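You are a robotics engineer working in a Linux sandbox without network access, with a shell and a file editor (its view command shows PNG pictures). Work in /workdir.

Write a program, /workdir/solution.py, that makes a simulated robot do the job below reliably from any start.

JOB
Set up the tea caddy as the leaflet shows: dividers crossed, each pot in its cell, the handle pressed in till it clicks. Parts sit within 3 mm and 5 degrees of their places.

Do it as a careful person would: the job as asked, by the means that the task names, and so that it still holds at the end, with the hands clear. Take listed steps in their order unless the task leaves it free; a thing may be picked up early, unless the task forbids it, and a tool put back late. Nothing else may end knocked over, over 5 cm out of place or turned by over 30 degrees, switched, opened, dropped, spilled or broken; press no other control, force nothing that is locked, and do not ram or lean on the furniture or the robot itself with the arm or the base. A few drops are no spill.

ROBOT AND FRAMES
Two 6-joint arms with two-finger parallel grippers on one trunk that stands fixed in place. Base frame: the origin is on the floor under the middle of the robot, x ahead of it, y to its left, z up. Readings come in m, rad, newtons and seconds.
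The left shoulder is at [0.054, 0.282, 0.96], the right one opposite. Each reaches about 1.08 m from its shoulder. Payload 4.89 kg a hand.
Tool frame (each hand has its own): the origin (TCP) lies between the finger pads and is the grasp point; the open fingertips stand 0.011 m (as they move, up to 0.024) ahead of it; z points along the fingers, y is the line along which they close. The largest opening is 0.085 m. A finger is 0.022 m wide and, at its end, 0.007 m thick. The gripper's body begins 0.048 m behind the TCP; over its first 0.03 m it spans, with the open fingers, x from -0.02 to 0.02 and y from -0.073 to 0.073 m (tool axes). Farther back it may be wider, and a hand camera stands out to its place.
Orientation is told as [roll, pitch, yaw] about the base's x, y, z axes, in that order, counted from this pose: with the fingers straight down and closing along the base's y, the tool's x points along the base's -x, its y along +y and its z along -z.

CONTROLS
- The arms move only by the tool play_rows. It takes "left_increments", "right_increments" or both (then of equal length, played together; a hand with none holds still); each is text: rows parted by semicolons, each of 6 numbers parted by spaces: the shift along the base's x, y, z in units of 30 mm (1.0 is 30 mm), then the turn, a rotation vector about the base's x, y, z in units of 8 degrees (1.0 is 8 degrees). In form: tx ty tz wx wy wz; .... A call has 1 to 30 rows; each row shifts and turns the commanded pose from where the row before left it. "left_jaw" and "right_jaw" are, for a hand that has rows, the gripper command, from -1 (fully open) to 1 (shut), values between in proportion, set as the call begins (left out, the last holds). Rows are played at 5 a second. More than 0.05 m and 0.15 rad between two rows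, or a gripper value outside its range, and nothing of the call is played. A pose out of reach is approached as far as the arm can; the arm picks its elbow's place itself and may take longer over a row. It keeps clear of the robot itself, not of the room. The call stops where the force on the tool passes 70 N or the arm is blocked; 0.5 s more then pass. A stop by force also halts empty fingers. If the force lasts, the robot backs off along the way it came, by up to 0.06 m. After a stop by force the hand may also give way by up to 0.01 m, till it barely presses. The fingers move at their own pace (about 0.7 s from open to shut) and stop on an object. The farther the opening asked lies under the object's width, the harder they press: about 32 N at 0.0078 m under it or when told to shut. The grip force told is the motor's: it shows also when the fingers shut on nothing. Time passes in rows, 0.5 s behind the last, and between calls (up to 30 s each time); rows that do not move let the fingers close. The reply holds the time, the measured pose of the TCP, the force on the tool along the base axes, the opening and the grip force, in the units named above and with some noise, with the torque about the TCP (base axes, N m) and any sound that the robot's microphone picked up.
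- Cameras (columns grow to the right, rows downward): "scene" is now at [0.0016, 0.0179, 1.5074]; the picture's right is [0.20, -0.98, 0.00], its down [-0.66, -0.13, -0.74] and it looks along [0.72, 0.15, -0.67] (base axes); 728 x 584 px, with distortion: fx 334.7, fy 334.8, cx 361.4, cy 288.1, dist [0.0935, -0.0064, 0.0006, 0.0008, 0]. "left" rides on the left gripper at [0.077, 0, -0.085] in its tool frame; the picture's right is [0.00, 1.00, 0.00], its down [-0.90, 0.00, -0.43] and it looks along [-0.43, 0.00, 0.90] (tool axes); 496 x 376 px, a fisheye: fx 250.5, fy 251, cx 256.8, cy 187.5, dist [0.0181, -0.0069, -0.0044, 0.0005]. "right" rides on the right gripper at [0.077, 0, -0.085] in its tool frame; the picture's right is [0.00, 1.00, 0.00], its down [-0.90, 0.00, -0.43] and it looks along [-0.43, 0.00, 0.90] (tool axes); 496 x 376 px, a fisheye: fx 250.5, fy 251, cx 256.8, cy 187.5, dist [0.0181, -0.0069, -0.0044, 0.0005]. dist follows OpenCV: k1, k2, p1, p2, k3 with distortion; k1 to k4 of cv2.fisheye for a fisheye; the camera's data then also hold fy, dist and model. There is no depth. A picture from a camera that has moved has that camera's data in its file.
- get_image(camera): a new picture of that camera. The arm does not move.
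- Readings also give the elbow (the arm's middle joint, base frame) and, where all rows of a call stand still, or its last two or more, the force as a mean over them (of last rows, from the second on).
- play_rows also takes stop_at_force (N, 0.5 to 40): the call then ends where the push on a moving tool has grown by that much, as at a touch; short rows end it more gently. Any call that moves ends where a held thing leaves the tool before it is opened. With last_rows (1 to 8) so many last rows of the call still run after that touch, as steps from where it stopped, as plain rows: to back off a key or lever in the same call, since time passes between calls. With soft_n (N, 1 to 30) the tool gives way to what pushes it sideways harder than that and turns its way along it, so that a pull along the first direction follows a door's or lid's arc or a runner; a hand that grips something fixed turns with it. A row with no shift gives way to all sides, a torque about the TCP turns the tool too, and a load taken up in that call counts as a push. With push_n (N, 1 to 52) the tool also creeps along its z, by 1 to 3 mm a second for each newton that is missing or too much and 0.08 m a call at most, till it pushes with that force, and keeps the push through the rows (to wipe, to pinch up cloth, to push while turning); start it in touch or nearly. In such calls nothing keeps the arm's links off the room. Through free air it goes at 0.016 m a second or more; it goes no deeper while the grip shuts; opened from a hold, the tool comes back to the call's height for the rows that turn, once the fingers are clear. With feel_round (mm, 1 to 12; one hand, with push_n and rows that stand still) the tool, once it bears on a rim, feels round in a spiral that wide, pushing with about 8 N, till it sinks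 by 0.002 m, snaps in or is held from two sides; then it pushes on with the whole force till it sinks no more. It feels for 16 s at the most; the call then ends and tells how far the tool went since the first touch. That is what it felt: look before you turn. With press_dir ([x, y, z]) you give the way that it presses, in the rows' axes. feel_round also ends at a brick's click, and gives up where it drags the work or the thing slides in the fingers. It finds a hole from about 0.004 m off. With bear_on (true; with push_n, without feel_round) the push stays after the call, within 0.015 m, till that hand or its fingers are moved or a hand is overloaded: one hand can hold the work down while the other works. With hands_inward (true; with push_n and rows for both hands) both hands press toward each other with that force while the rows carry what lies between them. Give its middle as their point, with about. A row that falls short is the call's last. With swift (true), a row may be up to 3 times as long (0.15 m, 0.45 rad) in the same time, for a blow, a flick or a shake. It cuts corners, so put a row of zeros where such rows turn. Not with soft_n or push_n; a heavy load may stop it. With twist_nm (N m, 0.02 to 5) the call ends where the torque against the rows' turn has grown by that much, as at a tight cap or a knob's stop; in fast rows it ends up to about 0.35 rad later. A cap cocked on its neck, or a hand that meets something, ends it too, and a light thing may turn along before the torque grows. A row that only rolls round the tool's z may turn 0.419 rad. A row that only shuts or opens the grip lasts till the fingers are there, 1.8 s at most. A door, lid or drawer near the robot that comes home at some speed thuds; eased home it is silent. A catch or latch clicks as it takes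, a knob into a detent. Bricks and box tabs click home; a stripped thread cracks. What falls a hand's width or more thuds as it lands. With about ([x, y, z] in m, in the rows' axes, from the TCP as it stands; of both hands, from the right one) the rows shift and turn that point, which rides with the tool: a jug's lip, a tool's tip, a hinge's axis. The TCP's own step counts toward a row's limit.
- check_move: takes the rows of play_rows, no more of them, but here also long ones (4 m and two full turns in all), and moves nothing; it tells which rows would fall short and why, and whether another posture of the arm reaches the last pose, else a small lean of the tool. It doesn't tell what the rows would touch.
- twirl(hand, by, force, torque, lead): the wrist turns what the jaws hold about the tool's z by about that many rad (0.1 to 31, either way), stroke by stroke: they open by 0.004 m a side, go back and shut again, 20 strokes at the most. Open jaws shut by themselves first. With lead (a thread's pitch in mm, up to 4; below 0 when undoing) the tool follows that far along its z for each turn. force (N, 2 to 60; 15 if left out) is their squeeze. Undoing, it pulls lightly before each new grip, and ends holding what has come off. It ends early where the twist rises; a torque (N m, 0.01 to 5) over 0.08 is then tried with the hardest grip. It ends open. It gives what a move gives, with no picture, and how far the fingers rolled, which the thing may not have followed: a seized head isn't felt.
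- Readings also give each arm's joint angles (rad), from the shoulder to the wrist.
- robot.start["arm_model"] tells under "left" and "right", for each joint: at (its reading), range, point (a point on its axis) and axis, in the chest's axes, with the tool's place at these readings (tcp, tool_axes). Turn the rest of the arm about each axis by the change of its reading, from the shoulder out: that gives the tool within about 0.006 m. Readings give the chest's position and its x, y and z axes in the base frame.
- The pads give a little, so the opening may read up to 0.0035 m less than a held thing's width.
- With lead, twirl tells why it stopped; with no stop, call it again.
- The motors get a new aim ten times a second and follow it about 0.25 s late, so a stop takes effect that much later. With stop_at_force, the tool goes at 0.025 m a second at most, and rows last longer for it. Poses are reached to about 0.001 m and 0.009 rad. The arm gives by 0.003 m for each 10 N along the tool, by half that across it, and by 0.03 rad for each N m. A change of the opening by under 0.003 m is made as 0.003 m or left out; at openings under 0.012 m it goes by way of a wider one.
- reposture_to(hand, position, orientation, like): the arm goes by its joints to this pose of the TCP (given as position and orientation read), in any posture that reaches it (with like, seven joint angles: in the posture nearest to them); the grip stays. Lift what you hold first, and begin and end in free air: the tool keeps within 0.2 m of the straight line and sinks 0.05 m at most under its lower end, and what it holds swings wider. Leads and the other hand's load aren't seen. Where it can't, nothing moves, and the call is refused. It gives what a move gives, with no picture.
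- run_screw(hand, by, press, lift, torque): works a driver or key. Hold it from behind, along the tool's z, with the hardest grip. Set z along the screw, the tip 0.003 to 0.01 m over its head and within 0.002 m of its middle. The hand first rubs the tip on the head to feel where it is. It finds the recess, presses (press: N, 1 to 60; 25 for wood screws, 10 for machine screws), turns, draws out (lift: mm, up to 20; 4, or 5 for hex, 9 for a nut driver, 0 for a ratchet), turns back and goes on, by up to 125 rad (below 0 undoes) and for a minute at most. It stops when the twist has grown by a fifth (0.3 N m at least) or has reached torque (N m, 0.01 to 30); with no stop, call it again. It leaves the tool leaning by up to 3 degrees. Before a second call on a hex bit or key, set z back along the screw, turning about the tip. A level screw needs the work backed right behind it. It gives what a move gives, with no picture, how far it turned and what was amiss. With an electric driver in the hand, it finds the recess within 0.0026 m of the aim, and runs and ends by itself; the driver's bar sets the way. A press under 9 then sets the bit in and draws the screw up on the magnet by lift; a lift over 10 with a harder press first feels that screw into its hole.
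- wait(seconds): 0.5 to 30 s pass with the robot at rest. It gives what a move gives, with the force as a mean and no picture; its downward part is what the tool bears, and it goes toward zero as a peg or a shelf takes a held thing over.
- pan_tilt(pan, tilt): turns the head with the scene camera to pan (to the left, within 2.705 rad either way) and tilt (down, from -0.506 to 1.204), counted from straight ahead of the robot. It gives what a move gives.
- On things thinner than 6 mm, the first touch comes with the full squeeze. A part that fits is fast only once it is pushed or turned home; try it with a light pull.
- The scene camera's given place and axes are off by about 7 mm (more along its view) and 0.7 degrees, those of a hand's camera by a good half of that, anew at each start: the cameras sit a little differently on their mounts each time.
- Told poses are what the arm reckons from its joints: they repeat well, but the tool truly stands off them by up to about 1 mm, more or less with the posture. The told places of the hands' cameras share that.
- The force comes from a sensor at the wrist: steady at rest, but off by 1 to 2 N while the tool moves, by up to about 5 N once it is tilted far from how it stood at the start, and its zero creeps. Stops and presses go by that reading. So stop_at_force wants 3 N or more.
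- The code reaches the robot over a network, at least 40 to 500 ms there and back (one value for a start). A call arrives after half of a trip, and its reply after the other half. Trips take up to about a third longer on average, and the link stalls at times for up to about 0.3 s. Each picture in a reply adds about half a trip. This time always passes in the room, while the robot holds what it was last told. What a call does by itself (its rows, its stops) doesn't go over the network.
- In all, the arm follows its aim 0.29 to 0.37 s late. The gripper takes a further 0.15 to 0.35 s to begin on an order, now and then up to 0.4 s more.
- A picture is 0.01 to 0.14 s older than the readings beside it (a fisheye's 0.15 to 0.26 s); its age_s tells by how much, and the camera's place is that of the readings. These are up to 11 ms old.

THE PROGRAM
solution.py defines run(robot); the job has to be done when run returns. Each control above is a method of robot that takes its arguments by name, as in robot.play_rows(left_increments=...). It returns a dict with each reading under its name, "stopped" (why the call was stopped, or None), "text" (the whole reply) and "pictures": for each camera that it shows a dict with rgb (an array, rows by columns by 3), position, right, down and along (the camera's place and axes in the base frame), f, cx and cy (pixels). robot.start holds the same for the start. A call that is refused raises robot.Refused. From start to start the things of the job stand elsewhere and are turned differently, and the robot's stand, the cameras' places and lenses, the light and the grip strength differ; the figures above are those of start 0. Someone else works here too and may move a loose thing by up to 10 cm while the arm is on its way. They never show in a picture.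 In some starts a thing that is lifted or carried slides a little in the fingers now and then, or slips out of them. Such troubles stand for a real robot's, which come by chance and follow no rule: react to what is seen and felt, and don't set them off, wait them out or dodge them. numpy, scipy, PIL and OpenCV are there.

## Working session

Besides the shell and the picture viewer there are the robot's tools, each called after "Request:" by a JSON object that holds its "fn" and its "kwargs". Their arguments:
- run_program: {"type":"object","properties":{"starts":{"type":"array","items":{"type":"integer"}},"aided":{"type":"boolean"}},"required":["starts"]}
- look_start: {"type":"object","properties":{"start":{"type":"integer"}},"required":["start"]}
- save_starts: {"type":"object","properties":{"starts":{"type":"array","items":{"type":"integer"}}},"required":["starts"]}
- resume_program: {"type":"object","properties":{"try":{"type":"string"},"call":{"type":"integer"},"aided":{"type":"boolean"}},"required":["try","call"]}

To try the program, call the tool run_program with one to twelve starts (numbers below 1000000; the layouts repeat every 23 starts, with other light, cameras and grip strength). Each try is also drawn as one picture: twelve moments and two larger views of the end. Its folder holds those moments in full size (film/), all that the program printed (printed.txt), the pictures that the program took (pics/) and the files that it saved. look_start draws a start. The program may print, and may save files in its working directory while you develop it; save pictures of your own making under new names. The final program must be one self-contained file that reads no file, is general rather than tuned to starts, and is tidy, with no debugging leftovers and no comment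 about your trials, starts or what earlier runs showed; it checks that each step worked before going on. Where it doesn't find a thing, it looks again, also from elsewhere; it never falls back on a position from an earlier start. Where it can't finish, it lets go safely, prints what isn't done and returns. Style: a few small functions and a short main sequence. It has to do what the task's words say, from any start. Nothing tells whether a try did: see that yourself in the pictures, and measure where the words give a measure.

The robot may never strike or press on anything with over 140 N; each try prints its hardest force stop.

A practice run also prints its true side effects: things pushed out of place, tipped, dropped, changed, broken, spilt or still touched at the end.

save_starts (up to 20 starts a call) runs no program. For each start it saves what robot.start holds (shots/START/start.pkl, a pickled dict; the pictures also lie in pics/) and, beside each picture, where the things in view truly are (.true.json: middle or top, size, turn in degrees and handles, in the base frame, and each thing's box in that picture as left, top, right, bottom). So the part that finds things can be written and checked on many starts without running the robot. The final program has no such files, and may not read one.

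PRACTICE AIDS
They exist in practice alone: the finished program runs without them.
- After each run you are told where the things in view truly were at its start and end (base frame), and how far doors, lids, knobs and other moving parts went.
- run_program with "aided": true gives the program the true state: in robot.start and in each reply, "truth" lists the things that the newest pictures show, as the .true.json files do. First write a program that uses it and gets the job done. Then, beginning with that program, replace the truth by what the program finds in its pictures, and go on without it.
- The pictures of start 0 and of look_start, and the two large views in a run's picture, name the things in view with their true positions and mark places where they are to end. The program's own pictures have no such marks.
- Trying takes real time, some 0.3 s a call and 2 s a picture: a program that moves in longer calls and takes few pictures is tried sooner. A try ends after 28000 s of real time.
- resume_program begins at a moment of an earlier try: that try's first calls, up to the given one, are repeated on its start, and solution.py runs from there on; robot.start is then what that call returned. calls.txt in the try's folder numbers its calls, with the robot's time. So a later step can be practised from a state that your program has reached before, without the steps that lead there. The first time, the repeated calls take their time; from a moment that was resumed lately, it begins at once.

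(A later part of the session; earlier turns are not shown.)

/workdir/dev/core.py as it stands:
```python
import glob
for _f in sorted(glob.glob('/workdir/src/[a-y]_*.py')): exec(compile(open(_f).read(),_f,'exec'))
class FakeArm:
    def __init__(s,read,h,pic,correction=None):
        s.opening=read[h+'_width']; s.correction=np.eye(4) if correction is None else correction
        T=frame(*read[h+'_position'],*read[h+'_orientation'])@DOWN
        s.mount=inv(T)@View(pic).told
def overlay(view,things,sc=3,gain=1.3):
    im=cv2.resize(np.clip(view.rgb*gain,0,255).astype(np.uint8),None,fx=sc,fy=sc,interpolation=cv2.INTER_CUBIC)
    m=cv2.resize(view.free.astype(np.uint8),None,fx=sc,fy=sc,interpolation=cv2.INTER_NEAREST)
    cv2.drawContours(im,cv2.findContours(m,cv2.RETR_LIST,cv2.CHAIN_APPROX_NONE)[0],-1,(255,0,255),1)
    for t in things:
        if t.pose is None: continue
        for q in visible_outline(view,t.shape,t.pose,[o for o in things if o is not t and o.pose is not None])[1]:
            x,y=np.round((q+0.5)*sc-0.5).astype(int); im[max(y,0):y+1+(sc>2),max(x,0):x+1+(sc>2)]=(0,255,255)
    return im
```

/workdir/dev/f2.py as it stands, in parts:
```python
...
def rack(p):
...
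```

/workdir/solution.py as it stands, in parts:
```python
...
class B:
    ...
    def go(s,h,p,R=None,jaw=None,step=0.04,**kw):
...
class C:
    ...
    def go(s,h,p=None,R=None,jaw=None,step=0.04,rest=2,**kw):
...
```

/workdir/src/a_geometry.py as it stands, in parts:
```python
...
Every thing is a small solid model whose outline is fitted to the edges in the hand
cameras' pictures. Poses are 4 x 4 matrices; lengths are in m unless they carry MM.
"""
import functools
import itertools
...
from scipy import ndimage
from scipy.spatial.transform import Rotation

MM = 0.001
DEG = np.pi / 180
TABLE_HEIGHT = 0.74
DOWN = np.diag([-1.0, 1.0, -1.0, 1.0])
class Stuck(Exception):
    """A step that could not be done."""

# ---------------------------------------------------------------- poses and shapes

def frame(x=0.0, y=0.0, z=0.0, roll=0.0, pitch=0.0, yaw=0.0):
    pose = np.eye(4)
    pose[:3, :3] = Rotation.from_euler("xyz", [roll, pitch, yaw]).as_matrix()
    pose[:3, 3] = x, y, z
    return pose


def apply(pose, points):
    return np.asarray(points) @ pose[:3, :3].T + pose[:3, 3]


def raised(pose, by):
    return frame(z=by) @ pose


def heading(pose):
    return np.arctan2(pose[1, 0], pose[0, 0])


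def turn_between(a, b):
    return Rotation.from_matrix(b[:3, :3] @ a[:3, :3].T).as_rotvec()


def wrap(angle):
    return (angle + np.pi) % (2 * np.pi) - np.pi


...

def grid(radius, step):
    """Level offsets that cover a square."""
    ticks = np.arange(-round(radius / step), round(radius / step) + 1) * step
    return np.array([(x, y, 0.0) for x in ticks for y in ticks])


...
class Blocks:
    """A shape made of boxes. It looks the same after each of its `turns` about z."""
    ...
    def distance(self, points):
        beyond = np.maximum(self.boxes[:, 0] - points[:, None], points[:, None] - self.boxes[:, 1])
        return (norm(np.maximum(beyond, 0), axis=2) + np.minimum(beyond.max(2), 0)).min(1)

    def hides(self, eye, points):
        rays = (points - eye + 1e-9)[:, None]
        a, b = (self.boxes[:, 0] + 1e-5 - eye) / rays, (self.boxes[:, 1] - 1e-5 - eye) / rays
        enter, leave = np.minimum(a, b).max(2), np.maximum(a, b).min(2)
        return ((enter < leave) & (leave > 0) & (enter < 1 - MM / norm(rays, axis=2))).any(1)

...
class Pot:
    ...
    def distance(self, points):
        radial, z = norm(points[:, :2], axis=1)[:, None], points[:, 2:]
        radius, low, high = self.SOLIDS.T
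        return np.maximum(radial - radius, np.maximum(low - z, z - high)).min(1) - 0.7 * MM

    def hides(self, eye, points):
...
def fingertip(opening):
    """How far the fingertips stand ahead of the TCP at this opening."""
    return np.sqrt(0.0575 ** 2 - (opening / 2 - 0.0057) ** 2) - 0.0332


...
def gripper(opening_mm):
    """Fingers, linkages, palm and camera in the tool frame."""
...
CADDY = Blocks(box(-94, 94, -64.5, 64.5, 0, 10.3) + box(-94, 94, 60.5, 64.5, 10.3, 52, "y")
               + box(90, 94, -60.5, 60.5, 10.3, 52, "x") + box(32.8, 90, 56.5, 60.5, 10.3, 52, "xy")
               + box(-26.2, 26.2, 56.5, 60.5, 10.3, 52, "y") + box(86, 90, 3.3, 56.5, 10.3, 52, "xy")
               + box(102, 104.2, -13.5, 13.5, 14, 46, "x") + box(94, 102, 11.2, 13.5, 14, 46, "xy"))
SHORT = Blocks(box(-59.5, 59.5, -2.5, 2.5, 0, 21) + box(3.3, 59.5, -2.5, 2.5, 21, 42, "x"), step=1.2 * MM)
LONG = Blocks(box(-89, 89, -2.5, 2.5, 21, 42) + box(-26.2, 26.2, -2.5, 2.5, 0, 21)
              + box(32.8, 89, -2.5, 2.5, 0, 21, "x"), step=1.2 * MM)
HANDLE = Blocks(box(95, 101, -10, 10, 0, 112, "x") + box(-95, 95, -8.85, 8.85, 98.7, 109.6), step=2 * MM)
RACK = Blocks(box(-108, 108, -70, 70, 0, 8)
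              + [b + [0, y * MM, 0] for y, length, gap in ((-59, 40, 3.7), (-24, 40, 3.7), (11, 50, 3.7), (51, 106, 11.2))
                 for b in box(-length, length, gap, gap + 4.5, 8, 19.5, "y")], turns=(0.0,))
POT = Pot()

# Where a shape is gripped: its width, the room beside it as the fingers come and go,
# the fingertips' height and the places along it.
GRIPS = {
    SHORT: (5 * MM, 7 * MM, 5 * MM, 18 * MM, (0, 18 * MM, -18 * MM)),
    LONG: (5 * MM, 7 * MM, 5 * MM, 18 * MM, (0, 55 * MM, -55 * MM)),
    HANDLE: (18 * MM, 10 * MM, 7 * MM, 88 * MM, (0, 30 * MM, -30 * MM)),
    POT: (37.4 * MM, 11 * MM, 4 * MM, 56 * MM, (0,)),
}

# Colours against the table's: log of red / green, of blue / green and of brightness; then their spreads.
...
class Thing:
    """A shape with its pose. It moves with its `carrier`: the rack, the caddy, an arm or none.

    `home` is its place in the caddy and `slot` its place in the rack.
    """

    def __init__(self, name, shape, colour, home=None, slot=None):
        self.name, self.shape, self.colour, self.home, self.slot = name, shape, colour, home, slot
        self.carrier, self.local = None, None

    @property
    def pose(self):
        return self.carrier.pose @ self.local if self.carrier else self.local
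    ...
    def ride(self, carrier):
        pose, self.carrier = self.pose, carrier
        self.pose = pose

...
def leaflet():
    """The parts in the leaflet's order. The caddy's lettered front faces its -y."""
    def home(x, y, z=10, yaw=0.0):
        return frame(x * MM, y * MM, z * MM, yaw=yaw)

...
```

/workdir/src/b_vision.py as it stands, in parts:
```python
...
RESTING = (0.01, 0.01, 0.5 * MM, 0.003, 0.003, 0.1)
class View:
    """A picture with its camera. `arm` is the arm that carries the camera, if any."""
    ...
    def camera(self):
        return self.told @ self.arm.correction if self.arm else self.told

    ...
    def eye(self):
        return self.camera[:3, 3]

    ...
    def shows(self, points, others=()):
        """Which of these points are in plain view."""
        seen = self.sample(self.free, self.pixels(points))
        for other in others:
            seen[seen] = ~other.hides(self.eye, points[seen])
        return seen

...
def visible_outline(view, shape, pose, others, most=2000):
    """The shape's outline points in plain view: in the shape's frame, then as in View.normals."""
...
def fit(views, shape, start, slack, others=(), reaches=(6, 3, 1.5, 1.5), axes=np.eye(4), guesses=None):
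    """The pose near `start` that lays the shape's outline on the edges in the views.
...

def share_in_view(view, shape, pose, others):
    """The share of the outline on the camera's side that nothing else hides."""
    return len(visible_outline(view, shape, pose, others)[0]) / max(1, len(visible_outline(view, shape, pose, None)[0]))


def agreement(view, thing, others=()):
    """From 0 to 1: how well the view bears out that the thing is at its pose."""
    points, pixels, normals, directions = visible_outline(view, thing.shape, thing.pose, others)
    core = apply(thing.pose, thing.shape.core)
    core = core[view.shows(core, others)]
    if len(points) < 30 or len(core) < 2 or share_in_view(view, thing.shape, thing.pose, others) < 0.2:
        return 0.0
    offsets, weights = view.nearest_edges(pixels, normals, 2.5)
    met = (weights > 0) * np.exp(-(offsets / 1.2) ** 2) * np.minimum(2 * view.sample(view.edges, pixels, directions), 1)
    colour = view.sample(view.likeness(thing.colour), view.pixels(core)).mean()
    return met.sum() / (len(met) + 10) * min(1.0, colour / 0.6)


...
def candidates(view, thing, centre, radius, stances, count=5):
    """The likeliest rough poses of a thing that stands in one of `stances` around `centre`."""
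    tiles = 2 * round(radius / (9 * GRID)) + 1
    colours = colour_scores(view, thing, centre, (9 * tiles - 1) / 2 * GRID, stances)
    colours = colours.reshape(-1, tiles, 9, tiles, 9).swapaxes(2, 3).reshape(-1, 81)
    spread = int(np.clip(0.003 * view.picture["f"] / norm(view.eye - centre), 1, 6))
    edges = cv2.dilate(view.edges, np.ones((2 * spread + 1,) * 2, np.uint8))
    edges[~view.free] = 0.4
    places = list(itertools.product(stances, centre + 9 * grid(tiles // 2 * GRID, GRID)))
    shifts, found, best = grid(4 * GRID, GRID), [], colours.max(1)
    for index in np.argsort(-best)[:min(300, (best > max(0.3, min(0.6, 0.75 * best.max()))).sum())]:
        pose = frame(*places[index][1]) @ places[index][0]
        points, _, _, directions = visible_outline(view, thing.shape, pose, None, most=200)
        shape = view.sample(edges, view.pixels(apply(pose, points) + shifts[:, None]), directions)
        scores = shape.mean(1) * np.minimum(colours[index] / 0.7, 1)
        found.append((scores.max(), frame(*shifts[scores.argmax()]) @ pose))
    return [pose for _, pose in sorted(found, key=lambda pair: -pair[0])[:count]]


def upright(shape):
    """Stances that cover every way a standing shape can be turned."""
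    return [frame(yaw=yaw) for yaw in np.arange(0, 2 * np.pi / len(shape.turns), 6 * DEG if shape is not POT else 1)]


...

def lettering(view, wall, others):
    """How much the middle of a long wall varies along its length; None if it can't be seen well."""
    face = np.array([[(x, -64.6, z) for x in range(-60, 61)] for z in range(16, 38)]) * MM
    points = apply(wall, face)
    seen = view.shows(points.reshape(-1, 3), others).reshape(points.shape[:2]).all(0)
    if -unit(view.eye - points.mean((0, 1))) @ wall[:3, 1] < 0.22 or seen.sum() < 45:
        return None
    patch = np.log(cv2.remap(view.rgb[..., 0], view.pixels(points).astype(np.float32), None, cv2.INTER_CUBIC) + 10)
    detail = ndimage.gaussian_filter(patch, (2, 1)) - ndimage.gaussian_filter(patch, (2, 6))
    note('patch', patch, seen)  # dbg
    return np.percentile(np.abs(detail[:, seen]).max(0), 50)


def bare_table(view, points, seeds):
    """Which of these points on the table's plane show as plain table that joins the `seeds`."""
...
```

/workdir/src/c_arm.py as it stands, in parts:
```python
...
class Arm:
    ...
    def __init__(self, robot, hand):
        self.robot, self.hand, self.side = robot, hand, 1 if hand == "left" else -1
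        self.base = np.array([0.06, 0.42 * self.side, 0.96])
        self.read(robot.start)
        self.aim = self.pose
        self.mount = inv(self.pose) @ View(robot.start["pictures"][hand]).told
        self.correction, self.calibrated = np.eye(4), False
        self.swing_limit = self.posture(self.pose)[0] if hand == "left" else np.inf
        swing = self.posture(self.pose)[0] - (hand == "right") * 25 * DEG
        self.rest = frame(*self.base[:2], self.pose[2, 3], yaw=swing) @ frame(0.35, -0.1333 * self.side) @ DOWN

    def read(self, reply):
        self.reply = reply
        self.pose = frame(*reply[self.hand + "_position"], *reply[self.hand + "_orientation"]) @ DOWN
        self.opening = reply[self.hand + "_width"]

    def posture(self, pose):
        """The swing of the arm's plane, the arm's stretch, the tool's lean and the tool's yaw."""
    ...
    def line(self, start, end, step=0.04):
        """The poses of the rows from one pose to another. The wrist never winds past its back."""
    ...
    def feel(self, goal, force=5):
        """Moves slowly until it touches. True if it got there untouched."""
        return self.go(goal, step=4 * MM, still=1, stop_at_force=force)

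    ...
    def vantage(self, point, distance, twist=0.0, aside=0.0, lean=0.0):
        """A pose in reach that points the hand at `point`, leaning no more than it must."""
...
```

```bash
cd /workdir; python - <<'E'
s=open('src/a_geometry.py').read()
s=s.replace("self.carrier, self.local = None, None","self.carrier, self.local = None, frame(z=-9)")
s=s.replace('''    `home` is its place in the caddy and `slot` its place in the rack.
''','''    `home` is its place in the caddy and `slot` its place in the rack. Until it has been found,
    it counts as lying far below the floor.
''')
s=s.replace('''# Where a shape is gripped: its width, the room beside it as the fingers come and go,
# the fingertips' height and the places along it.
GRIPS = {
    SHORT: (5 * MM, 7 * MM, 5 * MM, 18 * MM, (0, 18 * MM, -18 * MM)),
    LONG: (5 * MM, 7 * MM, 5 * MM, 18 * MM, (0, 55 * MM, -55 * MM)),
    HANDLE: (18 * MM, 10 * MM, 7 * MM, 88 * MM, (0, 30 * MM, -30 * MM)),
    POT: (37.4 * MM, 11 * MM, 4 * MM, 56 * MM, (0,)),
}
''','''# How a shape is handled: its width there, the openings to take and to leave it, the fingertips'
# height on it, how deep it goes into the caddy, and the places to grip along it.
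Handling = collections.namedtuple("Handling", "width take leave tips depth places")
HANDLING = {shape: Handling(*np.array(sizes) * MM, np.array(places) * MM) for shape, sizes, places in (
    (SHORT, (5, 18, 15, 18, 42), (0, 20, -20)),
    (LONG, (5, 18, 15, 18, 42), (0, 55, -55)),
    (HANDLE, (18, 36, 32, 88, 30), (0, 30, -30)),
    (POT, (37.4, 58, 46, 58, 42), (0,)))}
''')
s=s.replace("import functools","import collections\nimport functools")
s=s.replace('''def grid(''','''def cost_of(option):
    return option[0]


def grid(''')
open('src/a_geometry.py','w').write(s)
s=open('src/b_vision.py').read()
a=s.index('def upright('); b=s.index('def lettering(')
s=s[:a]+'''def upright(thing, span=np.pi):
    """Stances of a standing thing, turned by up to `span` from its known heading."""
    steps = int(min(span, np.pi / len(thing.shape.turns)) / (5.9 * DEG)) * (thing.shape is not POT)
    return [frame(yaw=heading(thing.pose) + step * 6 * DEG) for step in range(-steps, steps + 1)]


def search(view, thing, centre, radius, stances, others, slack=RESTING):
    """The agreement and pose of the best match for a thing in one view."""
    known, matches = thing.pose, []
    for guess in [known] + candidates(view, thing, centre, radius, stances):
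        thing.pose = guess
        thing.pose = fit([view], thing.shape, guess, slack, others)
        matches.append((agreement(view, thing, others), thing.pose))
    thing.pose = known
    return max(matches, key=cost_of)


'''+s[b:]
s=s.replace("key=lambda pair: -pair[0])[:count]","key=cost_of)[-count:]")
s=s.replace("def share_in_view(view, shape, pose, others):\n    \"\"\"The share of the outline on the camera's side that nothing else hides.\"\"\"\n    return len(visible_outline(view, shape, pose, others)[0]) / max(1, len(visible_outline(view, shape, pose, None)[0]))",
'''def share_in_view(view, thing, others):
    """The share of a thing's outline on the camera's side that nothing else hides."""
    seen, whole = (len(visible_outline(view, thing.shape, thing.pose, hiding, 400)[0]) for hiding in (others, None))
    return seen / max(1, whole)''')
s=s.replace("share_in_view(view, thing.shape, thing.pose, others)","share_in_view(view, thing, others)")
open('src/b_vision.py','w').write(s)
E
cat > src/d_scene.py <<'E'


# ---------------------------------------------------------------- knowing where things are

SURE = 0.52


class Scene:
    """The arms, the things on the table as last seen, and the pictures taken so far."""

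    def __init__(self, robot):
        self.robot, self.table = robot, TABLE_HEIGHT
        self.arms = [Arm(robot, "left"), Arm(robot, "right")]
        self.caddy, self.rack = Thing("caddy", CADDY, "oak"), Thing("rack", RACK, "beech")
        self.parts = leaflet()
        for part in self.parts:
            if part.slot is not None:
                part.carrier, part.local = self.rack, part.slot
        self.things = [self.caddy, self.rack] + self.parts
        pictures = robot.start["pictures"]
        self.views = [View(pictures["scene"])] + [View(pictures[arm.hand], arm) for arm in self.arms]

    def others(self, thing):
        return [other for other in self.things if other is not thing]

    def riders(self, carrier):
        return [part for part in self.parts if part.carrier is carrier]

    def sought(self, thing):
        """What to look for, and what may hide it. The rack is known by the parts that stand in it."""
        riders = self.riders(thing)
        if thing is not self.rack or not riders:
            return thing, self.others(thing)
        laden = Thing(thing.name, laden_rack(tuple(riders)), "walnut")
        laden.pose = thing.pose
        return laden, [other for other in self.others(thing) if other not in riders]

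    def match(self, views, thing, centre, radius, stances):
        """Takes over a thing's pose from the view that shows it best. False if none shows it."""
        sought, others = self.sought(thing)
        centre = np.array([*centre[:2], self.table])
        score, pose = max((search(view, sought, centre, radius, stances, others) for view in views), key=cost_of)
        note('match', views, thing, score, pose, radius)  # dbg
        if score > SURE:
            thing.pose = pose
        return score > SURE

    def follow(self, view, thing):
        """Finds a loose thing at or near its known pose."""
        centre = thing.pose[:3, 3]
        return (self.match([view], thing, centre, 0.02, upright(thing, 6 * DEG))
                or self.match([view], thing, centre, 0.13, upright(thing, 40 * DEG)))

    def look(self, arm, focus=None):
        """Takes a picture and keeps up with the loose things in it, the one in focus aside."""
        view = arm.look()
        self.views.append(view)
        note('view', view, self)  # dbg
        for thing in self.things:
            if thing.carrier or thing is focus or norm(thing.pose[:3, 3] - view.eye) > 0.4 or not arm.calibrated:
                continue
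            sought, others = self.sought(thing)
            if share_in_view(view, sought, others) > 0.6 and agreement(view, sought, others) < SURE:
                self.follow(view, thing)
        return view

    def lookouts(self, centre):
        """New views of a place on the table, from one standpoint after another."""
        for shift in ((0, 0), (0, -0.15), (0, 0.15), (-0.15, 0), (0.15, 0)):
            for arm in sorted(self.arms, key=lambda arm: not arm.calibrated):
                pose = arm.vantage(np.array([*(centre[:2] + shift), self.table]), 0.22, aside=0.03)
                if pose is not None and (arm.hand == "left" or not self.riders(self.arms[0])):
                    travel(self, arm, pose, opening=None if self.riders(arm) else 0.085)
                    yield self.look(arm)
                    break
        for arm in self.arms:
            travel(self, arm, arm.rest)
        yield View(self.robot.get_image(camera="scene")["pictures"]["scene"])

    def find(self, thing, centre, radius, stances):
        """Looks for a thing from several places until it is found."""
        if not any(self.match([view], thing, centre, radius, stances) for view in self.lookouts(centre)):
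            raise Stuck(f"the {thing.name} was not found")

    def confirm(self, arm, thing):
        """Looks at a loose thing from where the hand is. True if it is still about where it was."""
        known, view = thing.pose, self.look(arm, thing)
        if not self.follow(view, thing):
            self.find(thing, known[:3, 3], 0.2, upright(thing))
            return False
        return norm((thing.pose - known)[:3, 3]) < 0.012 and norm(turn_between(known, thing.pose)) < 5 * DEG

    def refine(self, view, part, slack, axes):
        """Fits a part that rides on something, from its known pose on. Returns the agreement."""
        part.pose = fit([view], part.shape, part.pose, slack, self.others(part), axes=axes)
        score = agreement(view, part, self.others(part))
        note('refine', view, part, score)  # dbg
        return score


@functools.cache
def laden_rack(riders):
    parts = Blocks([apply(part.slot, b) for part in riders for b in part.shape.boxes])
    laden = Blocks([*parts.boxes, RACK.boxes[0]], turns=(0.0,), step=3 * MM)
    laden.core = parts.core
    return laden


def survey(scene):
    """Finds all things, calibrates the left camera and tells the caddy's front from its back."""
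    head, left = scene.views[0], scene.arms[0]
    ahead = head.camera[:3, 2]
    middle = head.eye + ahead * (scene.table - head.eye[2]) / ahead[2]
    loose = [thing for thing in scene.things if not thing.carrier]
    missing = [thing for thing in loose if not scene.match(scene.views, thing, middle, 0.5, upright(thing))]
    for thing in missing:
        scene.find(thing, middle, 0.5, upright(thing))
    views = calibrate(scene, left)
    scene.table = scene.caddy.pose[2, 3]
    for thing in loose[1:]:
        scene.match(views, thing, thing.pose[:3, 3], 0.02, upright(thing, 6 * DEG))
    face_front(scene, views)


def calibrate(scene, arm):
    """Finds how the camera truly sits on its gripper, from views of the caddy. Returns the views."""
    caddy = scene.caddy
    for _ in range(3):
        outward = np.arctan2(*(caddy.pose[:3, 3] - arm.base)[1::-1])
        square = wrap(4 * (heading(caddy.pose) - outward)) / 4
        views, guesses = [], []
        for twist, aside, lean in ((-90, 0.06, 0), (0, 0.06, 10), (90, 0.06, 0), (30, -0.03, 25)):
            pose = arm.vantage(apply(caddy.pose, [0, 0, 0.05]), 0.08, square + twist * DEG, aside, lean * DEG)
            if pose is not None:
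                travel(scene, arm, pose, opening=0.085)
                view = scene.look(arm)
                if scene.follow(view, caddy):
                    views.append(view)
                    guesses.append(fit([view], CADDY, caddy.pose, (0.01,) * 3 + (0.02,) * 3, scene.others(caddy)))
        if len(views) >= 3:
            start = frame(*caddy.pose[:2, 3], scene.table, yaw=heading(caddy.pose))
            slack = (0.02, 0.02, 0.002, 0.002, 0.002, 0.1)
            caddy.pose = fit(views, CADDY, start, slack, scene.others(caddy), (20, 3, 1.5, 1.5), guesses=guesses)
            scores = [agreement(view, caddy, scene.others(caddy)) for view in views]
            note('calibrated', arm, caddy, scores)  # dbg
            if min(scores) > SURE:
                arm.calibrated = True
                return views
            arm.correction = np.eye(4)
        else:
            scene.find(caddy, caddy.pose[:3, 3], 0.3, upright(caddy))
    raise Stuck("the caddy could not be measured")


def face_front(scene, views):
    """Turns the caddy's pose so that its lettered wall is the front."""
    caddy, votes = scene.caddy, 0.0
    for view, (turn, sign) in itertools.product(views, ((0.0, 1), (np.pi, -1))):
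        marks = lettering(view, caddy.pose @ frame(yaw=turn), scene.others(caddy))
        note('lettering', turn, marks, heading(caddy.pose))  # dbg
        if marks is not None:
            votes += sign * np.log(marks / 0.04)
    if votes < 0:
        caddy.pose = caddy.pose @ frame(yaw=np.pi)


def free_spots(scene, thing):
    """Standing poses for a thing on bare table, those near it and well away from the others first."""
    others = scene.others(thing)
    ground = np.array([*scene.caddy.pose[:2, 3], scene.table]) + grid(0.45, 0.01)
    away = KDTree(np.vstack([other.points[:, :2] for other in others])).query(ground[:, :2])[0]
    away[scene.caddy.distance(ground + [0, 0, 5 * MM]) < 0] = 0
    votes = np.zeros(len(ground))
    for view in [view for view in scene.views if view.arm][:12]:
        seen = view.shows(ground, scene.things) & (norm(ground - view.eye, axis=1) < 0.6)
        bare = bare_table(view, ground, ground[seen & (away > 0.01) & (away < 0.03)])
        votes += seen * np.where(bare, 1, -1)
    size = round(np.sqrt(len(ground)))
    bare = ndimage.binary_erosion(((votes > 0) & (away > 0)).reshape(size, size), iterations=2)
    room = np.where(bare, np.minimum(away, 0.09).reshape(size, size), 0)
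    note('room', room, votes.reshape(size, size))  # dbg
    spots = []
    for yaw in np.arange(0, 2 * np.pi / len(thing.shape.turns) - DEG, 15 * DEG):
        cells = np.rint(apply(frame(yaw=yaw), thing.shape.points)[:, :2] / 0.01).astype(int) + 11
        footprint = np.zeros((23, 23), bool)
        footprint[tuple(cells.T)] = True
        least = ndimage.minimum_filter(room, footprint=footprint, mode="constant").ravel()
        costs = 0.1 * norm(ground - thing.pose[:3, 3], axis=1) - least
        spots += [(costs[i], yaw, ground[i]) for i in np.flatnonzero(least > 0.025)]
    return [(cost, frame(*place, yaw=yaw)) for cost, yaw, place in sorted(spots, key=cost_of)[:3000]]
E
cat > src/e_plan.py <<'E'


# ---------------------------------------------------------------- planning and travelling

# `grip` is the tool's pose in the part's frame. The part is to end at `place` on `carrier`.
Plan = collections.namedtuple("Plan", "cost arm part grip carrier place")


def skyline(scene, things):
    """For each centimetre of the table, the height that clears everything near it."""
    heights = np.full((256, 256), scene.table + 0.072)
    for thing in things:
        np.maximum.at(heights, tuple(np.rint(thing.points[:, :2].T / 0.01).astype(int) % 256), thing.points[:, 2])
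    return ndimage.maximum_filter(heights, 7, mode="wrap") + 0.014


def headroom(heights, body, pose):
    """How far a pose must be raised for these points of the hand to pass over everything."""
    points = apply(pose, body)
    return max(0.0, (heights[tuple(np.rint(points[:, :2].T / 0.01).astype(int) % 256)] - points[:, 2]).max())


def hand_points(opening, shape=None, pose=None):
    points = gripper(round(opening / MM)).points[::3]
    return points if shape is None else np.vstack([points, apply(pose, shape.points[::5])])


def travel(scene, arm, goal, opening=None):
    """Lifts the hand, takes it over everything in its way, and ends at a safe height over `goal`."""
    for other in scene.arms:
        if other is not arm and goal is not arm.rest and norm((other.aim - other.rest)[:3, 3]) > 0.02:
            travel(scene, other, other.rest)
    load = scene.riders(arm)
    heights = skyline(scene, [thing for thing in scene.things if thing not in load])
    body = hand_points(opening or arm.opening, *[item for part in load for item in (part.shape, part.local)])
    for _ in range(3):
        lift = headroom(heights, body, arm.aim)
        if lift > 0.02 and opening:
            arm.go(raised(arm.aim, lift), step=0.025, still=0)
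            lift = 0.0
        start, end = raised(arm.aim, lift), raised(goal, headroom(heights, body, goal))
        rise = [raised(arm.aim, by) for by in (0.004, 0.014, 0.034) if by < lift] + [start] * 2 * (lift > 0.01)
        poses = arm.line(start, end)
        lifts = ndimage.maximum_filter1d([headroom(heights, body, pose) for pose in poses], 3)
        over = [raised(pose, by) for pose, by in zip(poses[:-1], lifts)]
        if arm.go(*rise, *over, end, opening=opening, step=0.048):
            return
        if load and not holds_on(arm, load[0]):
            raise Mishap(f"the {load[0].name} slipped out")
    raise Mishap(f"the {arm.hand} arm did not get through")


def holds_on(arm, part):
    return abs(arm.opening - HANDLING[part.shape].width) < 4 * MM


def clearance(scene, part, tool, opening):
    """The least gap between the gripper and anything but the part."""
    hand = Thing("hand", gripper(round(opening / MM)), None)
    hand.pose = tool
    points = apply(tool, hand.shape.points)
    points = points[points[:, 2] < scene.table + 0.135]
    gaps = [0.02, *(points[:, 2] - scene.table)]
    for other in scene.others(part):
        if len(points) and norm((other.pose - tool)[:2, 3]) < 0.25:
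            gaps.append(other.distance(points).min())
            if gaps[-1] < 0.02:
                gaps.append(hand.distance(other.points).min())
    return min(gaps)


def holds(shape):
    """Tool poses in a shape's frame that grip it, leaning more or less along the pads."""
    handling = HANDLING[shape]
    for tilt, along in itertools.product(np.array([0, 10, 20, 30, 40, 45, -15, -30, -45]) * DEG, handling.places):
        tips = frame(along, 0, handling.tips + 0.011 * abs(np.sin(tilt)), pitch=-tilt)
        yield 8 * abs(along), tips @ DOWN @ frame(z=-fingertip(handling.width))


def best_turn(scene, arm, part, pose, hold, opening, heights):
    """The cost and turn of the best of a symmetric part's like poses, for a hand with this hold."""
    best = (np.inf, None)
    body = hand_points(opening, part.shape, inv(hold))
    turns = [(arm.strain(pose @ frame(yaw=turn) @ hold), frame(yaw=turn)) for turn in part.shape.turns]
    for strain, turn in sorted(turns, key=cost_of):
        if strain >= best[0]:
            break
        tool = pose @ turn @ hold
        cost = max(strain, arm.strain(raised(tool, headroom(heights, body, tool))))
        if cost < best[0]:
            gap = clearance(scene, part, tool, opening)
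            best = min(best, (cost + max(0, 0.8 - gap / 0.012) if gap > MM else np.inf, turn), key=cost_of)
    return best


def plan_move(scene, arm, part, start, carrier, place):
    """The least awkward way for an arm to take a part from `start` to a place, or None."""
    best, handling = Plan(np.inf, *[None] * 5), HANDLING[part.shape]
    heights, end = skyline(scene, scene.others(part)), carrier.pose @ place if carrier else place
    for extra, hold in holds(part.shape):
        least = [min(arm.strain(pose @ frame(yaw=turn) @ hold) for turn in part.shape.turns) for pose in (start, end)]
        if extra + sum(least) < best.cost:
            take, first = best_turn(scene, arm, part, start, hold, handling.take, heights)
            leave, last = best_turn(scene, arm, part, end, hold, handling.leave, heights)
            if extra + take + leave < best.cost:
                best = Plan(extra + take + leave, arm, part, first @ hold, carrier, place @ last @ inv(first))
    return best if best.arm else None


def plan_home(scene, part, start):
    """A plan that takes a part from `start` straight to its home, or None."""
    arms = scene.arms if part.shape is POT else scene.arms[:1]
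    return next(filter(None, (plan_move(scene, arm, part, start, scene.caddy, part.home) for arm in arms)), None)


def plan_stopover(scene, part):
    """A plan that stands a part on a free spot from which it can go home."""
    left, tried = scene.arms[0], []
    for _, spot in free_spots(scene, part):
        near_wall = left.posture(raised(spot, 0.1) @ DOWN)[0] > left.swing_limit - 0.08
        if near_wall or any(norm((spot - other)[:3, 3]) < 0.04 for other in tried):
            continue
        tried.append(spot)
        plan = next(filter(None, (plan_move(scene, arm, part, part.pose, None, spot) for arm in scene.arms)), None)
        if plan and plan_home(scene, part, spot):
            return plan
    raise Stuck(f"no way was found to move the {part.name}")
E
cat > src/f_job.py <<'E'


# ---------------------------------------------------------------- handling the parts

IN_RACK = (4 * MM, 1.5 * MM, 0.3 * MM, 0.01, 0.002, 0.02)
IN_HAND = (2 * MM, 0.5 * MM, 1 * MM, 0.004, 0.01, 0.006)
IN_CADDY = (2 * MM, 2 * MM, 2 * MM, 0.02, 0.02, 0.02)


def pick(scene, plan):
    """Grips a part after a close look. False if it has moved, so that a new plan is needed."""
    arm, part, handling = plan.arm, plan.part, HANDLING[plan.part.shape]
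    if not arm.calibrated:
        calibrate(scene, arm)
    travel(scene, arm, part.pose @ plan.grip, opening=handling.take)
    if not scene.confirm(arm, part.carrier or part):
        return False
    if part.carrier:
        scene.refine(scene.views[-1], part, IN_RACK, part.pose)
    grasp = level(part.pose) @ plan.grip
    if clearance(scene, part, grasp, handling.take) < MM:
        return False
    approach(arm, grasp, part.points[:, 2].max() + 0.018 - grasp[2, 3] + fingertip(handling.width))
    if not arm.feel(grasp) and arm.pose[2, 3] > grasp[2, 3] + 4 * MM:
        raise Mishap(f"the fingers met something on the way to the {part.name}")
    arm.go(opening=0.0, still=5)
    note('gripped', arm, part)  # dbg
    if not holds_on(arm, part):
        raise Mishap(f"the {part.name} is not between the fingers")
    short = apply(inv(arm.pose), grasp[:3, 3])
    part.carrier, part.local = arm, frame(short[0], 0, short[2]) @ inv(plan.grip)
    return True


def level(pose):
    return frame(*pose[:3, 3], yaw=heading(pose))


def approach(arm, goal, height):
    """Goes to this height over a goal. The arm skips tiny turns, so it comes by way of a larger one."""
    near = raised(goal, height)
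    if not arm.go(raised(near, 6 * MM) @ frame(yaw=0.03), near, step=0.025):
        raise Mishap(f"the {arm.hand} hand was stopped")


def place(scene, plan):
    """Carries the held part to its place, lowers it until it rests, and lets go."""
    arm, part, handling = plan.arm, plan.part, HANDLING[plan.part.shape]
    depth = handling.depth if plan.carrier else 0.0

    def goal():
        return (level(plan.carrier.pose) @ plan.place if plan.carrier else plan.place) @ inv(part.local)

    for attempt in range(5):
        travel(scene, arm, goal())
        if plan.carrier and not scene.confirm(arm, plan.carrier):
            continue
        view = scene.views[-1] if plan.carrier else scene.look(arm)
        scene.refine(view, part, IN_HAND, arm.pose)
        if plan.carrier and part.shape is not POT:
            approach(arm, goal(), depth + 0.016)
            if not scene.confirm(arm, plan.carrier):
                continue
            scene.refine(scene.views[-1], part, IN_HAND, arm.pose)
        approach(arm, goal(), depth + 0.005)
        arm.feel(raised(goal(), -4 * MM))
        note('lowered', arm, part, goal())  # dbg
        if part.shape is HANDLE and plan.carrier:
            press(arm, goal())
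        if arm.pose[2, 3] - goal()[2, 3] < 6 * MM:
            part.ride(plan.carrier)
            arm.go(opening=handling.leave, still=4)
            travel(scene, arm, arm.aim)
            return
    raise Mishap(f"the {part.name} did not go in")


def press(arm, goal):
    for force in (15, 25, 38):
        arm.go(raised(goal, -0.015), step=2 * MM, still=1, stop_at_force=force)
        note('lowered', arm, None, goal)  # dbg


def move(scene, plan):
    """Carries out a plan and checks the outcome. True if the part stands where it was to go."""
    arm, part = plan.arm, plan.part
    if not pick(scene, plan):
        return False
    place(scene, plan)
    scene.confirm(arm, plan.carrier or part)
    if plan.carrier:
        scene.refine(scene.views[-1], part, IN_CADDY, part.pose)
    return True


def run(robot):
    scene = Scene(robot)
    note('scene', scene)  # dbg
    survey(scene)
    handle, left = scene.parts[-1], scene.arms[0]
    left.swing_limit = max(left.swing_limit, left.posture(raised(handle.pose, 0.1) @ DOWN)[0] + 1.5 * DEG)
    while not move(scene, plan_stopover(scene, handle)):
        pass
    for part in scene.parts:
        for _ in range(5):
            plan = plan_home(scene, part, part.pose) or plan_stopover(scene, part)
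            note('plan', plan)  # dbg
            move(scene, plan)
            if part.carrier is scene.caddy:
                break
    for arm in scene.arms:
        travel(scene, arm, arm.rest)
E
python - <<'E'
s=open('/workdir/src/a_geometry.py').read()
s=s.replace('''# ---------------------------------------------------------------- poses''','''class Mishap(Exception):
    """A step that went wrong and can be tried again."""


# ---------------------------------------------------------------- poses''')
s=s.replace("from scipy.spatial.transform","from scipy.spatial import KDTree\nfrom scipy.spatial.transform")
open('/workdir/src/a_geometry.py','w').write(s)
E
cat > src/z_debug.py <<'E'


# ---- development only
import pickle, time, traceback
LOG = dict(calls=[], notes=[])
STATE = dict(n=0, t=0.0, truth={}, robot=None)


def fmt(T):
    return '(%.1f %.1f %.1f | %.2f %.2f %.2f)' % (*T[:3, 3] * 1e3, *Rotation.from_matrix(T[:3, :3]).as_euler('xyz', degrees=True))


def note(kind, *a):
    say = lambda *t: print('[%d %.1fs cpu%.0f]' % (STATE['n'], STATE['t'], time.process_time()), *t, flush=True)
    if kind == 'go':
        arm, goal, opt = a
        r, h = arm.reply, arm.hand
        extra = {k: v for k, v in r.items() if not k.startswith(('left_', 'right_', 'chest', 'head', 'left joints', 'right joints')) and k not in ('text', 'time_s', 'stopped', 'truth', 'pictures')}
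        say('  go', h[0], fmt(goal @ DOWN), 'err', np.round((arm.pose - goal)[:3, 3] * 1e3, 1), np.round(turn_between(goal, arm.pose) * 1e3), 'F', r[h + '_ft_force'], 'T', r[h + '_wrist_torque'], 'w %.1f' % (arm.opening * 1e3), r[h + '_grasp_force'], opt or '', r['stopped'] or '', extra or '')
    elif kind == 'match':
        views, thing, score, pose, radius = a
        say('  match', thing.name, 'r%.2f' % radius, '%.2f' % score, fmt(pose), 'd', np.round((pose - thing.pose)[:3, 3] * 1e3, 1))
    elif kind == 'view':
        a[0].number = len(a[1].views) - 1
        say('view', a[0].number, a[0].arm.hand)
    elif kind == 'refine':
        view, part, score = a
        say('  refine', part.name, '%.2f' % score, fmt(part.pose), 'local', fmt(inv(part.local) @ DOWN if isinstance(part.carrier, Arm) else part.local))
    elif kind == 'calibrated':
        say('calibrated', a[0].hand, fmt(a[0].correction), 'caddy', fmt(a[1].pose), np.round(a[2], 2))
    elif kind == 'lettering':
        if a[1] is not None: say('lettering', a[0], '%.3f' % a[1], 'heading %.1f' % np.degrees(a[2]))
    elif kind == 'plan':
        p = a[0]
        say('PLAN', p.part.name, p.arm.hand, 'cost %.2f' % p.cost, 'grip', fmt(p.grip @ DOWN), 'to', p.carrier and p.carrier.name, fmt(p.place))
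    elif kind == 'gripped':
        say('gripped', a[1].name, 'w %.1f' % (a[0].opening * 1e3))
    elif kind == 'lowered':
        say('lowered to %.1f mm over its seat' % ((a[0].pose - a[2])[2, 3] * 1e3))
    elif kind == 'scene':
        STATE['scene'] = a[0]
    elif kind == 'say':
        say(*a)
    else:
        LOG['notes'].append((kind, STATE['n'], a))
    if kind in ('view', 'match', 'refine') and 'hook' in STATE:
        STATE['hook'](kind, *a)


class Recorder:
    def __init__(self, robot):
        self.robot, self.start, self.Refused = robot, robot.start, robot.Refused
        LOG['start'] = dict(robot.start)

    def __getattr__(self, name):
        def call(**kw):
            reply = getattr(self.robot, name)(**kw)
            STATE['n'] += 1
            STATE['t'] = reply.get('time_s', STATE['t'])
            LOG['calls'].append((name, kw, dict(reply)))
            return reply
        return call


real_run = run


def run(robot):
    try:
        real_run(Recorder(robot))
    except Exception:
        traceback.print_exc()
        print(traceback.format_exc())
    if not getattr(robot, 'replay', False):
        pickle.dump(LOG, open('log.pkl', 'wb'))
E
cat > build.sh <<'E'
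#!/bin/bash
# build.sh [final]
cd /workdir
if [ "$1" = final ]; then cat src/[a-y]_*.py | grep -v '# dbg$' > solution.py; else cat src/[a-z]_*.py > solution.py; fi
python -m py_compile solution.py && wc -l solution.py; rm -rf __pycache__
E
chmod +x build.sh; ./build.sh
```

```text
1143 solution.py
```

```bash
cd /workdir/dev; cat >> core.py <<'E'
def note(*a): pass
import pickle,json,time,sys
def truth(s):
    tr={}
    for c in('scene','left','right'):
        for t in json.load(open(f'/workdir/shots/{s}/pics/000_{c}.true.json'))['things']: tr[t['name']]=t
    return tr
def true_scene(s):
    class R: start=pickle.load(open(f'/workdir/shots/{s}/start.pkl','rb'))
    sc=Scene(R); tr=truth(s)
    P=lambda n: frame(*tr[n]['centre'][:2],.74,yaw=tr[n]['yaw']*DEG)
    sc.caddy.pose=P('tea caddy'); sc.rack.pose=P('divider rack')@frame(yaw=np.pi/2)
    assert norm(sc.parts[-1].pose[:2,3]-tr['caddy handle']['centre'][:2])<0.004
    for p in sc.parts:
        if p.shape is POT: p.pose=P(p.name)@frame(yaw=-tr[p.name]['yaw']*DEG)
    return sc
E
cat > t3.py <<'E'
from core import *
for s in map(int,sys.argv[1:]):
    sc=true_scene(s); left=sc.arms[0]; h=sc.parts[-1]; t0=time.time()
    a=left.swing_limit
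    left.swing_limit = max(left.swing_limit, left.posture(raised(h.pose, 0.1) @ DOWN)[0] + 1.5 * DEG)
    o=['%d swing %.0f %.0f'%(s,a/DEG,left.swing_limit/DEG)]
    h0=h.pose; h.carrier=None; h.pose=frame(z=-9)
    for p in sc.parts:
        if p is h: p.pose=h0
        pl=plan_home(sc,p,p.pose)
        if pl is None: o.append('%s NONE'%p.colour[:3])
        else:
            tilt=np.degrees(np.arccos(-pl.grip[2,2])); o.append('%s %s%.0f/%.1f'%(p.colour[:3],pl.arm.hand[0],tilt,pl.cost))
        p.carrier=sc.caddy; p.local=p.home
    print(' '.join(o),'%.1fs'%(time.time()-t0),flush=True)
E
python t3.py $(seq 0 22)
```

```text
Traceback (most recent call last):
  File "/workdir/dev/t3.py", line 3, in <module>
    sc=true_scene(s); left=sc.arms[0]; h=sc.parts[-1]; t0=time.time()
  File "/workdir/dev/core.py", line 28, in true_scene
    sc.caddy.pose=P('tea caddy'); sc.rack.pose=P('divider rack')@frame(yaw=np.pi/2)
                                               ~^^^^^^^^^^^^^^^^
  File "/workdir/dev/core.py", line 27, in <lambda>
    P=lambda n: frame(*tr[n]['centre'][:2],.74,yaw=tr[n]['yaw']*DEG)
                       ~~^^^
KeyError: 'divider rack'
```

```bash
cd /workdir/dev; python - <<'E'
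s=open('core.py').read()
s=s.replace("sc.rack.pose=P('divider rack')@frame(yaw=np.pi/2)","sc.rack.pose=P('caddy handle')@frame(y=-0.051)")
open('core.py','w').write(s)
E
python t3.py $(seq 0 22)
```

```text
0 swing -3 10 wal l0/0.6 wal l0/0.6 wal l0/0.3 gre l10/0.4 whi l30/1.2 red l0/0.0 blu l10/0.5 bla l20/0.8 yel l30/1.4 wal l0/0.0 0.7s
1 swing 17 17 wal l0/0.5 wal l0/0.5 wal l0/0.3 gre l0/0.0 whi l40/1.7 red l0/0.0 blu l0/0.4 bla l10/0.7 yel l0/0.0 wal l0/0.0 0.5s
2 swing 15 15 wal l0/0.3 wal l0/0.3 wal l0/0.5 gre l0/0.0 whi l0/0.1 red l30/1.1 blu l0/0.0 bla l10/0.5 yel l0/0.1 wal l0/0.3 0.5s
3 swing 13 13 wal l0/0.3 wal l0/0.3 wal l0/0.5 gre l20/0.8 whi l0/0.0 red l0/0.0 blu l40/1.6 bla l30/1.1 yel l0/0.4 wal l0/0.2 0.5s
4 swing 13 13 wal l0/0.4 wal l0/0.4 wal l0/0.3 gre l0/0.0 whi l10/0.6 red l0/0.0 blu l10/0.4 bla l30/1.2 yel l0/0.0 wal l0/0.1 0.5s
5 swing 6 8 wal l0/0.5 wal l0/0.5 wal l0/0.3 gre l0/0.0 whi l20/0.7 red l0/0.0 blu l10/0.6 bla l0/0.2 yel l10/0.4 wal l0/0.0 0.5s
6 swing 10 10 wal l0/0.4 wal l0/0.5 wal l0/0.3 gre l0/0.0 whi l20/1.0 red l10/0.4 blu l0/0.0 bla l30/1.3 yel l0/0.0 wal l0/0.0 0.5s
7 swing 7 10 wal l0/0.5 wal l0/0.5 wal l0/0.3 gre l0/0.0 whi l0/0.0 red l40/1.7 blu l0/0.0 bla l20/0.7 yel l0/0.1 wal l0/0.0 0.7s
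8 swing 3 14 wal l0/0.3 wal l0/0.3 wal l0/0.4 gre l0/0.0 whi l0/0.0 red l10/0.5 blu l0/0.0 bla l30/1.5 yel l0/0.2 wal l0/0.1 0.6s
9 swing -3 10 wal l0/0.3 wal l0/0.3 wal l0/0.6 gre l10/0.3 whi r40/1.8 red l30/1.4 blu l0/0.0 bla l10/0.5 yel l0/0.1 wal l0/0.4 0.7s
10 swing 0 3 wal l0/0.5 wal l0/0.5 wal l0/0.3 gre l30/1.4 whi l20/0.7 red l20/0.8 blu l0/0.3 bla l0/0.1 yel l0/0.0 wal l0/0.0 0.5s
11 swing -0 11 wal l0/0.5 wal l0/0.5 wal l0/0.3 gre l0/0.1 whi l0/0.0 red l20/0.7 blu l0/0.1 bla l0/0.1 yel l0/0.1 wal l0/0.0 0.5s
12 swing 2 7 wal l0/0.3 wal l0/0.3 wal l0/0.6 gre l10/0.3 whi l30/1.3 red l20/0.8 blu l30/1.0 bla l0/0.1 yel l0/0.1 wal l0/0.3 0.5s
13 swing 88 88 wal l0/0.3 wal l0/0.3 wal l0/0.6 gre l0/0.0 whi l0/0.1 red l0/0.1 blu l0/0.0 bla l0/0.1 yel l0/0.1 wal l0/0.3 0.5s
14 swing 1 13 wal l0/0.4 wal l0/0.4 wal l0/0.3 gre l0/0.0 whi l0/0.3 red l10/0.4 blu l20/0.7 bla l10/0.5 yel r20/1.2 wal l0/0.0 0.6s
15 swing 15 15 wal l0/0.5 wal l0/0.6 wal l0/0.3 gre l0/0.2 whi l20/1.1 red l0/0.2 blu l10/0.8 bla l20/1.0 yel l0/0.0 wal l0/0.0 0.6s
16 swing 3 9 wal l0/0.6 wal l0/0.6 wal l0/0.3 gre l10/0.6 whi l0/0.0 red l0/0.0 blu l20/0.9 bla l40/1.8 yel l0/0.4 wal l0/0.0 0.7s
17 swing -7 9 wal l0/0.3 wal l0/0.3 wal l0/0.6 gre l20/0.7 whi l30/1.3 red l10/0.4 blu l10/0.7 bla l30/1.3 yel l0/0.1 wal l0/0.3 0.6s
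18 swing 11 17 wal l0/0.3 wal l0/0.3 wal l0/0.6 gre l0/0.0 whi l30/1.1 red l0/0.1 blu l0/0.0 bla l10/0.4 yel l0/0.2 wal l0/0.4 0.5s
19 swing 11 11 wal l0/0.3 wal l0/0.3 wal l0/0.5 gre l10/0.6 whi l0/0.0 red l0/0.0 blu l0/0.0 bla l20/0.8 yel l0/0.0 wal l0/0.2 0.5s
20 swing 5 8 wal l0/0.3 wal l0/0.3 wal l0/0.5 gre l10/0.3 whi l20/0.7 red l0/0.1 blu l0/0.0 bla l40/1.7 yel l0/0.1 wal l0/0.3 0.6s
21 swing 8 13 wal l0/0.5 wal l0/0.5 wal l0/0.3 gre l0/0.0 whi l20/0.7 red l0/0.1 blu l0/0.0 bla l0/0.0 yel l0/0.3 wal l0/0.1 0.5s
22 swing 8 11 wal l10/0.5 wal l10/0.6 wal l10/1.2 gre l20/0.9 whi l30/1.3 red l10/0.6 blu l45/1.9 bla l0/0.3 yel l0/0.2 wal l15/1.7 0.6s
```

```bash
cd /workdir; sed -i 's/left.swing_limit = max(left.swing_limit, left.posture(raised(handle.pose, 0.1) @ DOWN)\[0\] + 1.5 \* DEG)/left.swing_limit = left.posture(raised(handle.pose, 0.1) @ DOWN)[0] + 1.5 * DEG/' src/f_job.py; ./build.sh
```

```text
1143 solution.py
```

Request:
{"fn": "run_program", "kwargs": {"starts": [3], "aided": true}}

```text
start 3: the program ran to its end; ended at 31 s after 9 calls; force stops 0; side effects: none; picture: runs/006_start3/film.png
truly, at the start (base frame, m): tea caddy middle [0.821, 0.096, 0.766], turned -87.0 degrees; short divider middle [0.791, 0.3, 0.769], turned -1.0 degrees; short divider middle [0.79, 0.265, 0.769], turned -1.0 degrees; long divider middle [0.791, 0.335, 0.769], turned -1.0 degrees; tea pot middle [0.701, 0.058, 0.777], turned -10.0 degrees; sugar pot middle [0.692, -0.028, 0.777], turned -78.0 degrees; cardamom pot middle [0.868, -0.105, 0.777], turned -112.0 degrees; ginger pot middle [0.779, -0.095, 0.777], turned 91.0 degrees; coffee pot middle [0.969, 0.043, 0.777], turned 173.0 degrees; milk powder pot middle [0.953, -0.114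, 0.777], turned -76.0 degrees; caddy handle middle [0.792, 0.375, 0.804], turned -1.0 degrees; divider rack middle [0.791, 0.324, 0.75], turned -91.0 degrees
truly, at the end (base frame, m): tea caddy middle [0.821, 0.096, 0.766], turned -87.0 degrees; short divider middle [0.791, 0.3, 0.769], turned -1.0 degrees; short divider middle [0.79, 0.265, 0.769], turned -1.0 degrees; long divider middle [0.791, 0.335, 0.769], turned -1.0 degrees; tea pot middle [0.701, 0.058, 0.777], turned -10.0 degrees; sugar pot middle [0.692, -0.028, 0.777], turned -78.0 degrees; cardamom pot middle [0.868, -0.105, 0.777], turned -112.0 degrees; ginger pot middle [0.779, -0.095, 0.777], turned 91.0 degrees; coffee pot middle [0.969, 0.043, 0.777], turned 173.0 degrees; milk powder pot middle [0.953, -0.114, 0.777], turned -76.0 degrees; caddy handle middle [0.792, 0.375, 0.804], turned -1.0 degrees; divider rack middle [0.791, 0.324, 0.75], turned -91.0 degrees; leaflet middle [1.158, 0.032, 0.873], turned -92.0 degrees; cocoa carton middle [0.783, -0.251, 0.75], turned -95.0 degrees; toffee carton middle [0.861, -0.255, 0.75], turned -87.0 degrees; chai carton middle [0.705, -0.255, 0.751], turned -86.0 degrees
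.8 | -0.14 -0.01 -86.51) d [-5.9  0.2 -1. ]
[6 27.0s cpu13]   go l (822.6 39.3 864.8 | 0.00 0.00 93.62) err [-0.   0.4  0.8] [ 0.  0. -1.] F [-0.1, 0.3, 0.2] T [-0.04, 0.0, 0.01] w 85.3 0.0 {'left_jaw': -1.0}  
[7 27.0s cpu13] view 5 left
[7 27.0s cpu13]   match caddy r0.02 0.84 (817.4 92.5 735.1 | 0.03 -0.33 -86.48) d [-1.4 -6.7  0.3]
[8 31.2s cpu13]   go l (810.0 123.2 864.6 | -21.26 -13.48 35.70) err [-0.1  0.8  1.4] [ 2. -1.  0.] F [0.4, -1.3, 0.4] T [0.22, 0.06, 0.06] w 85.3 0.0 {'left_jaw': -1.0}  
[9 31.2s cpu13] view 6 left
[9 31.2s cpu14]   match caddy r0.02 0.82 (818.8 96.2 733.8 | -0.08 -0.12 -86.49) d [ 1.4  3.7 -1.3]
[9 31.2s cpu14] calibrated left (-3.1 3.9 -2.9 | -0.13 -0.19 0.06) caddy (821.1 95.6 739.8 | 0.05 -0.15 -86.62) [0.68 0.77 0.83 0.82]
[9 31.2s cpu15]   match rack r0.02 0.75 (790.8 324.9 740.1 | 0.08 0.13 -0.74) d [ 3.5 -3.9  2.6]
[9 31.2s cpu15]   match cardamom pot r0.02 0.77 (869.3 -105.9 739.5 | -0.15 0.03 -1.76) d [14.1 12.6 -0.5]
[9 31.2s cpu15]   match sugar pot r0.02 0.66 (692.8 -28.1 740.0 | -0.09 0.03 2.09) d [14.   4.6  0.1]
[9 31.2s cpu15]   match tea pot r0.02 0.72 (700.9 58.2 739.4 | -0.09 0.13 3.56) d [14.   5.9 -0.6]
[9 31.2s cpu16]   match milk powder pot r0.02 0.77 (954.2 -114.6 739.5 | -0.09 -0.01 -9.50) d [ 10.2 -15.4  -0.3]
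[9 31.2s cpu16]   match coffee pot r0.02 0.64 (968.7 43.4 739.9 | -0.01 0.06 10.06) d [17.6 15.5 -0.1]
[9 31.2s cpu16]   match ginger pot r0.02 0.73 (778.8 -93.5 740.6 | 0.12 0.01 -8.12) d [12.9  6.7  0.6]
[9 31.2s cpu16] lettering 0.0 0.142 heading -86.6
[9 31.2s cpu16] lettering 0.0 0.107 heading -86.6
Traceback (most recent call last):
  File "solution.py", line 1138, in run
    real_run(Recorder(robot))
    ~~~~~~~~^^^^^^^^^^^^^^^^^
  File "solution.py", line 1058, in run
    while not move(scene, plan_stopover(scene, handle)):
                          ~~~~~~~~~~~~~^^^^^^^^^^^^^^^
  File "solution.py", line 956, in plan_stopover
    raise Stuck(f"no way was found to move the {part.name}")
<run_path>.Stuck: no way was found to move the handle
Traceback (most recent call last):
  File "solution.py", line 1138, in run
    real_run(Recorder(robot))
    ~~~~~~~~^^^^^^^^^^^^^^^^^
  File "solution.py", line 1058, in run
    while not move(scene, plan_stopover(scene, handle)):
                          ~~~~~~~~~~~~~^^^^^^^^^^^^^^^
  File "solution.py", line 956, in plan_stopover
    raise Stuck(f"no way was found to move the {part.name}")
<run_path>.Stuck: no way was found to move the handle
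```

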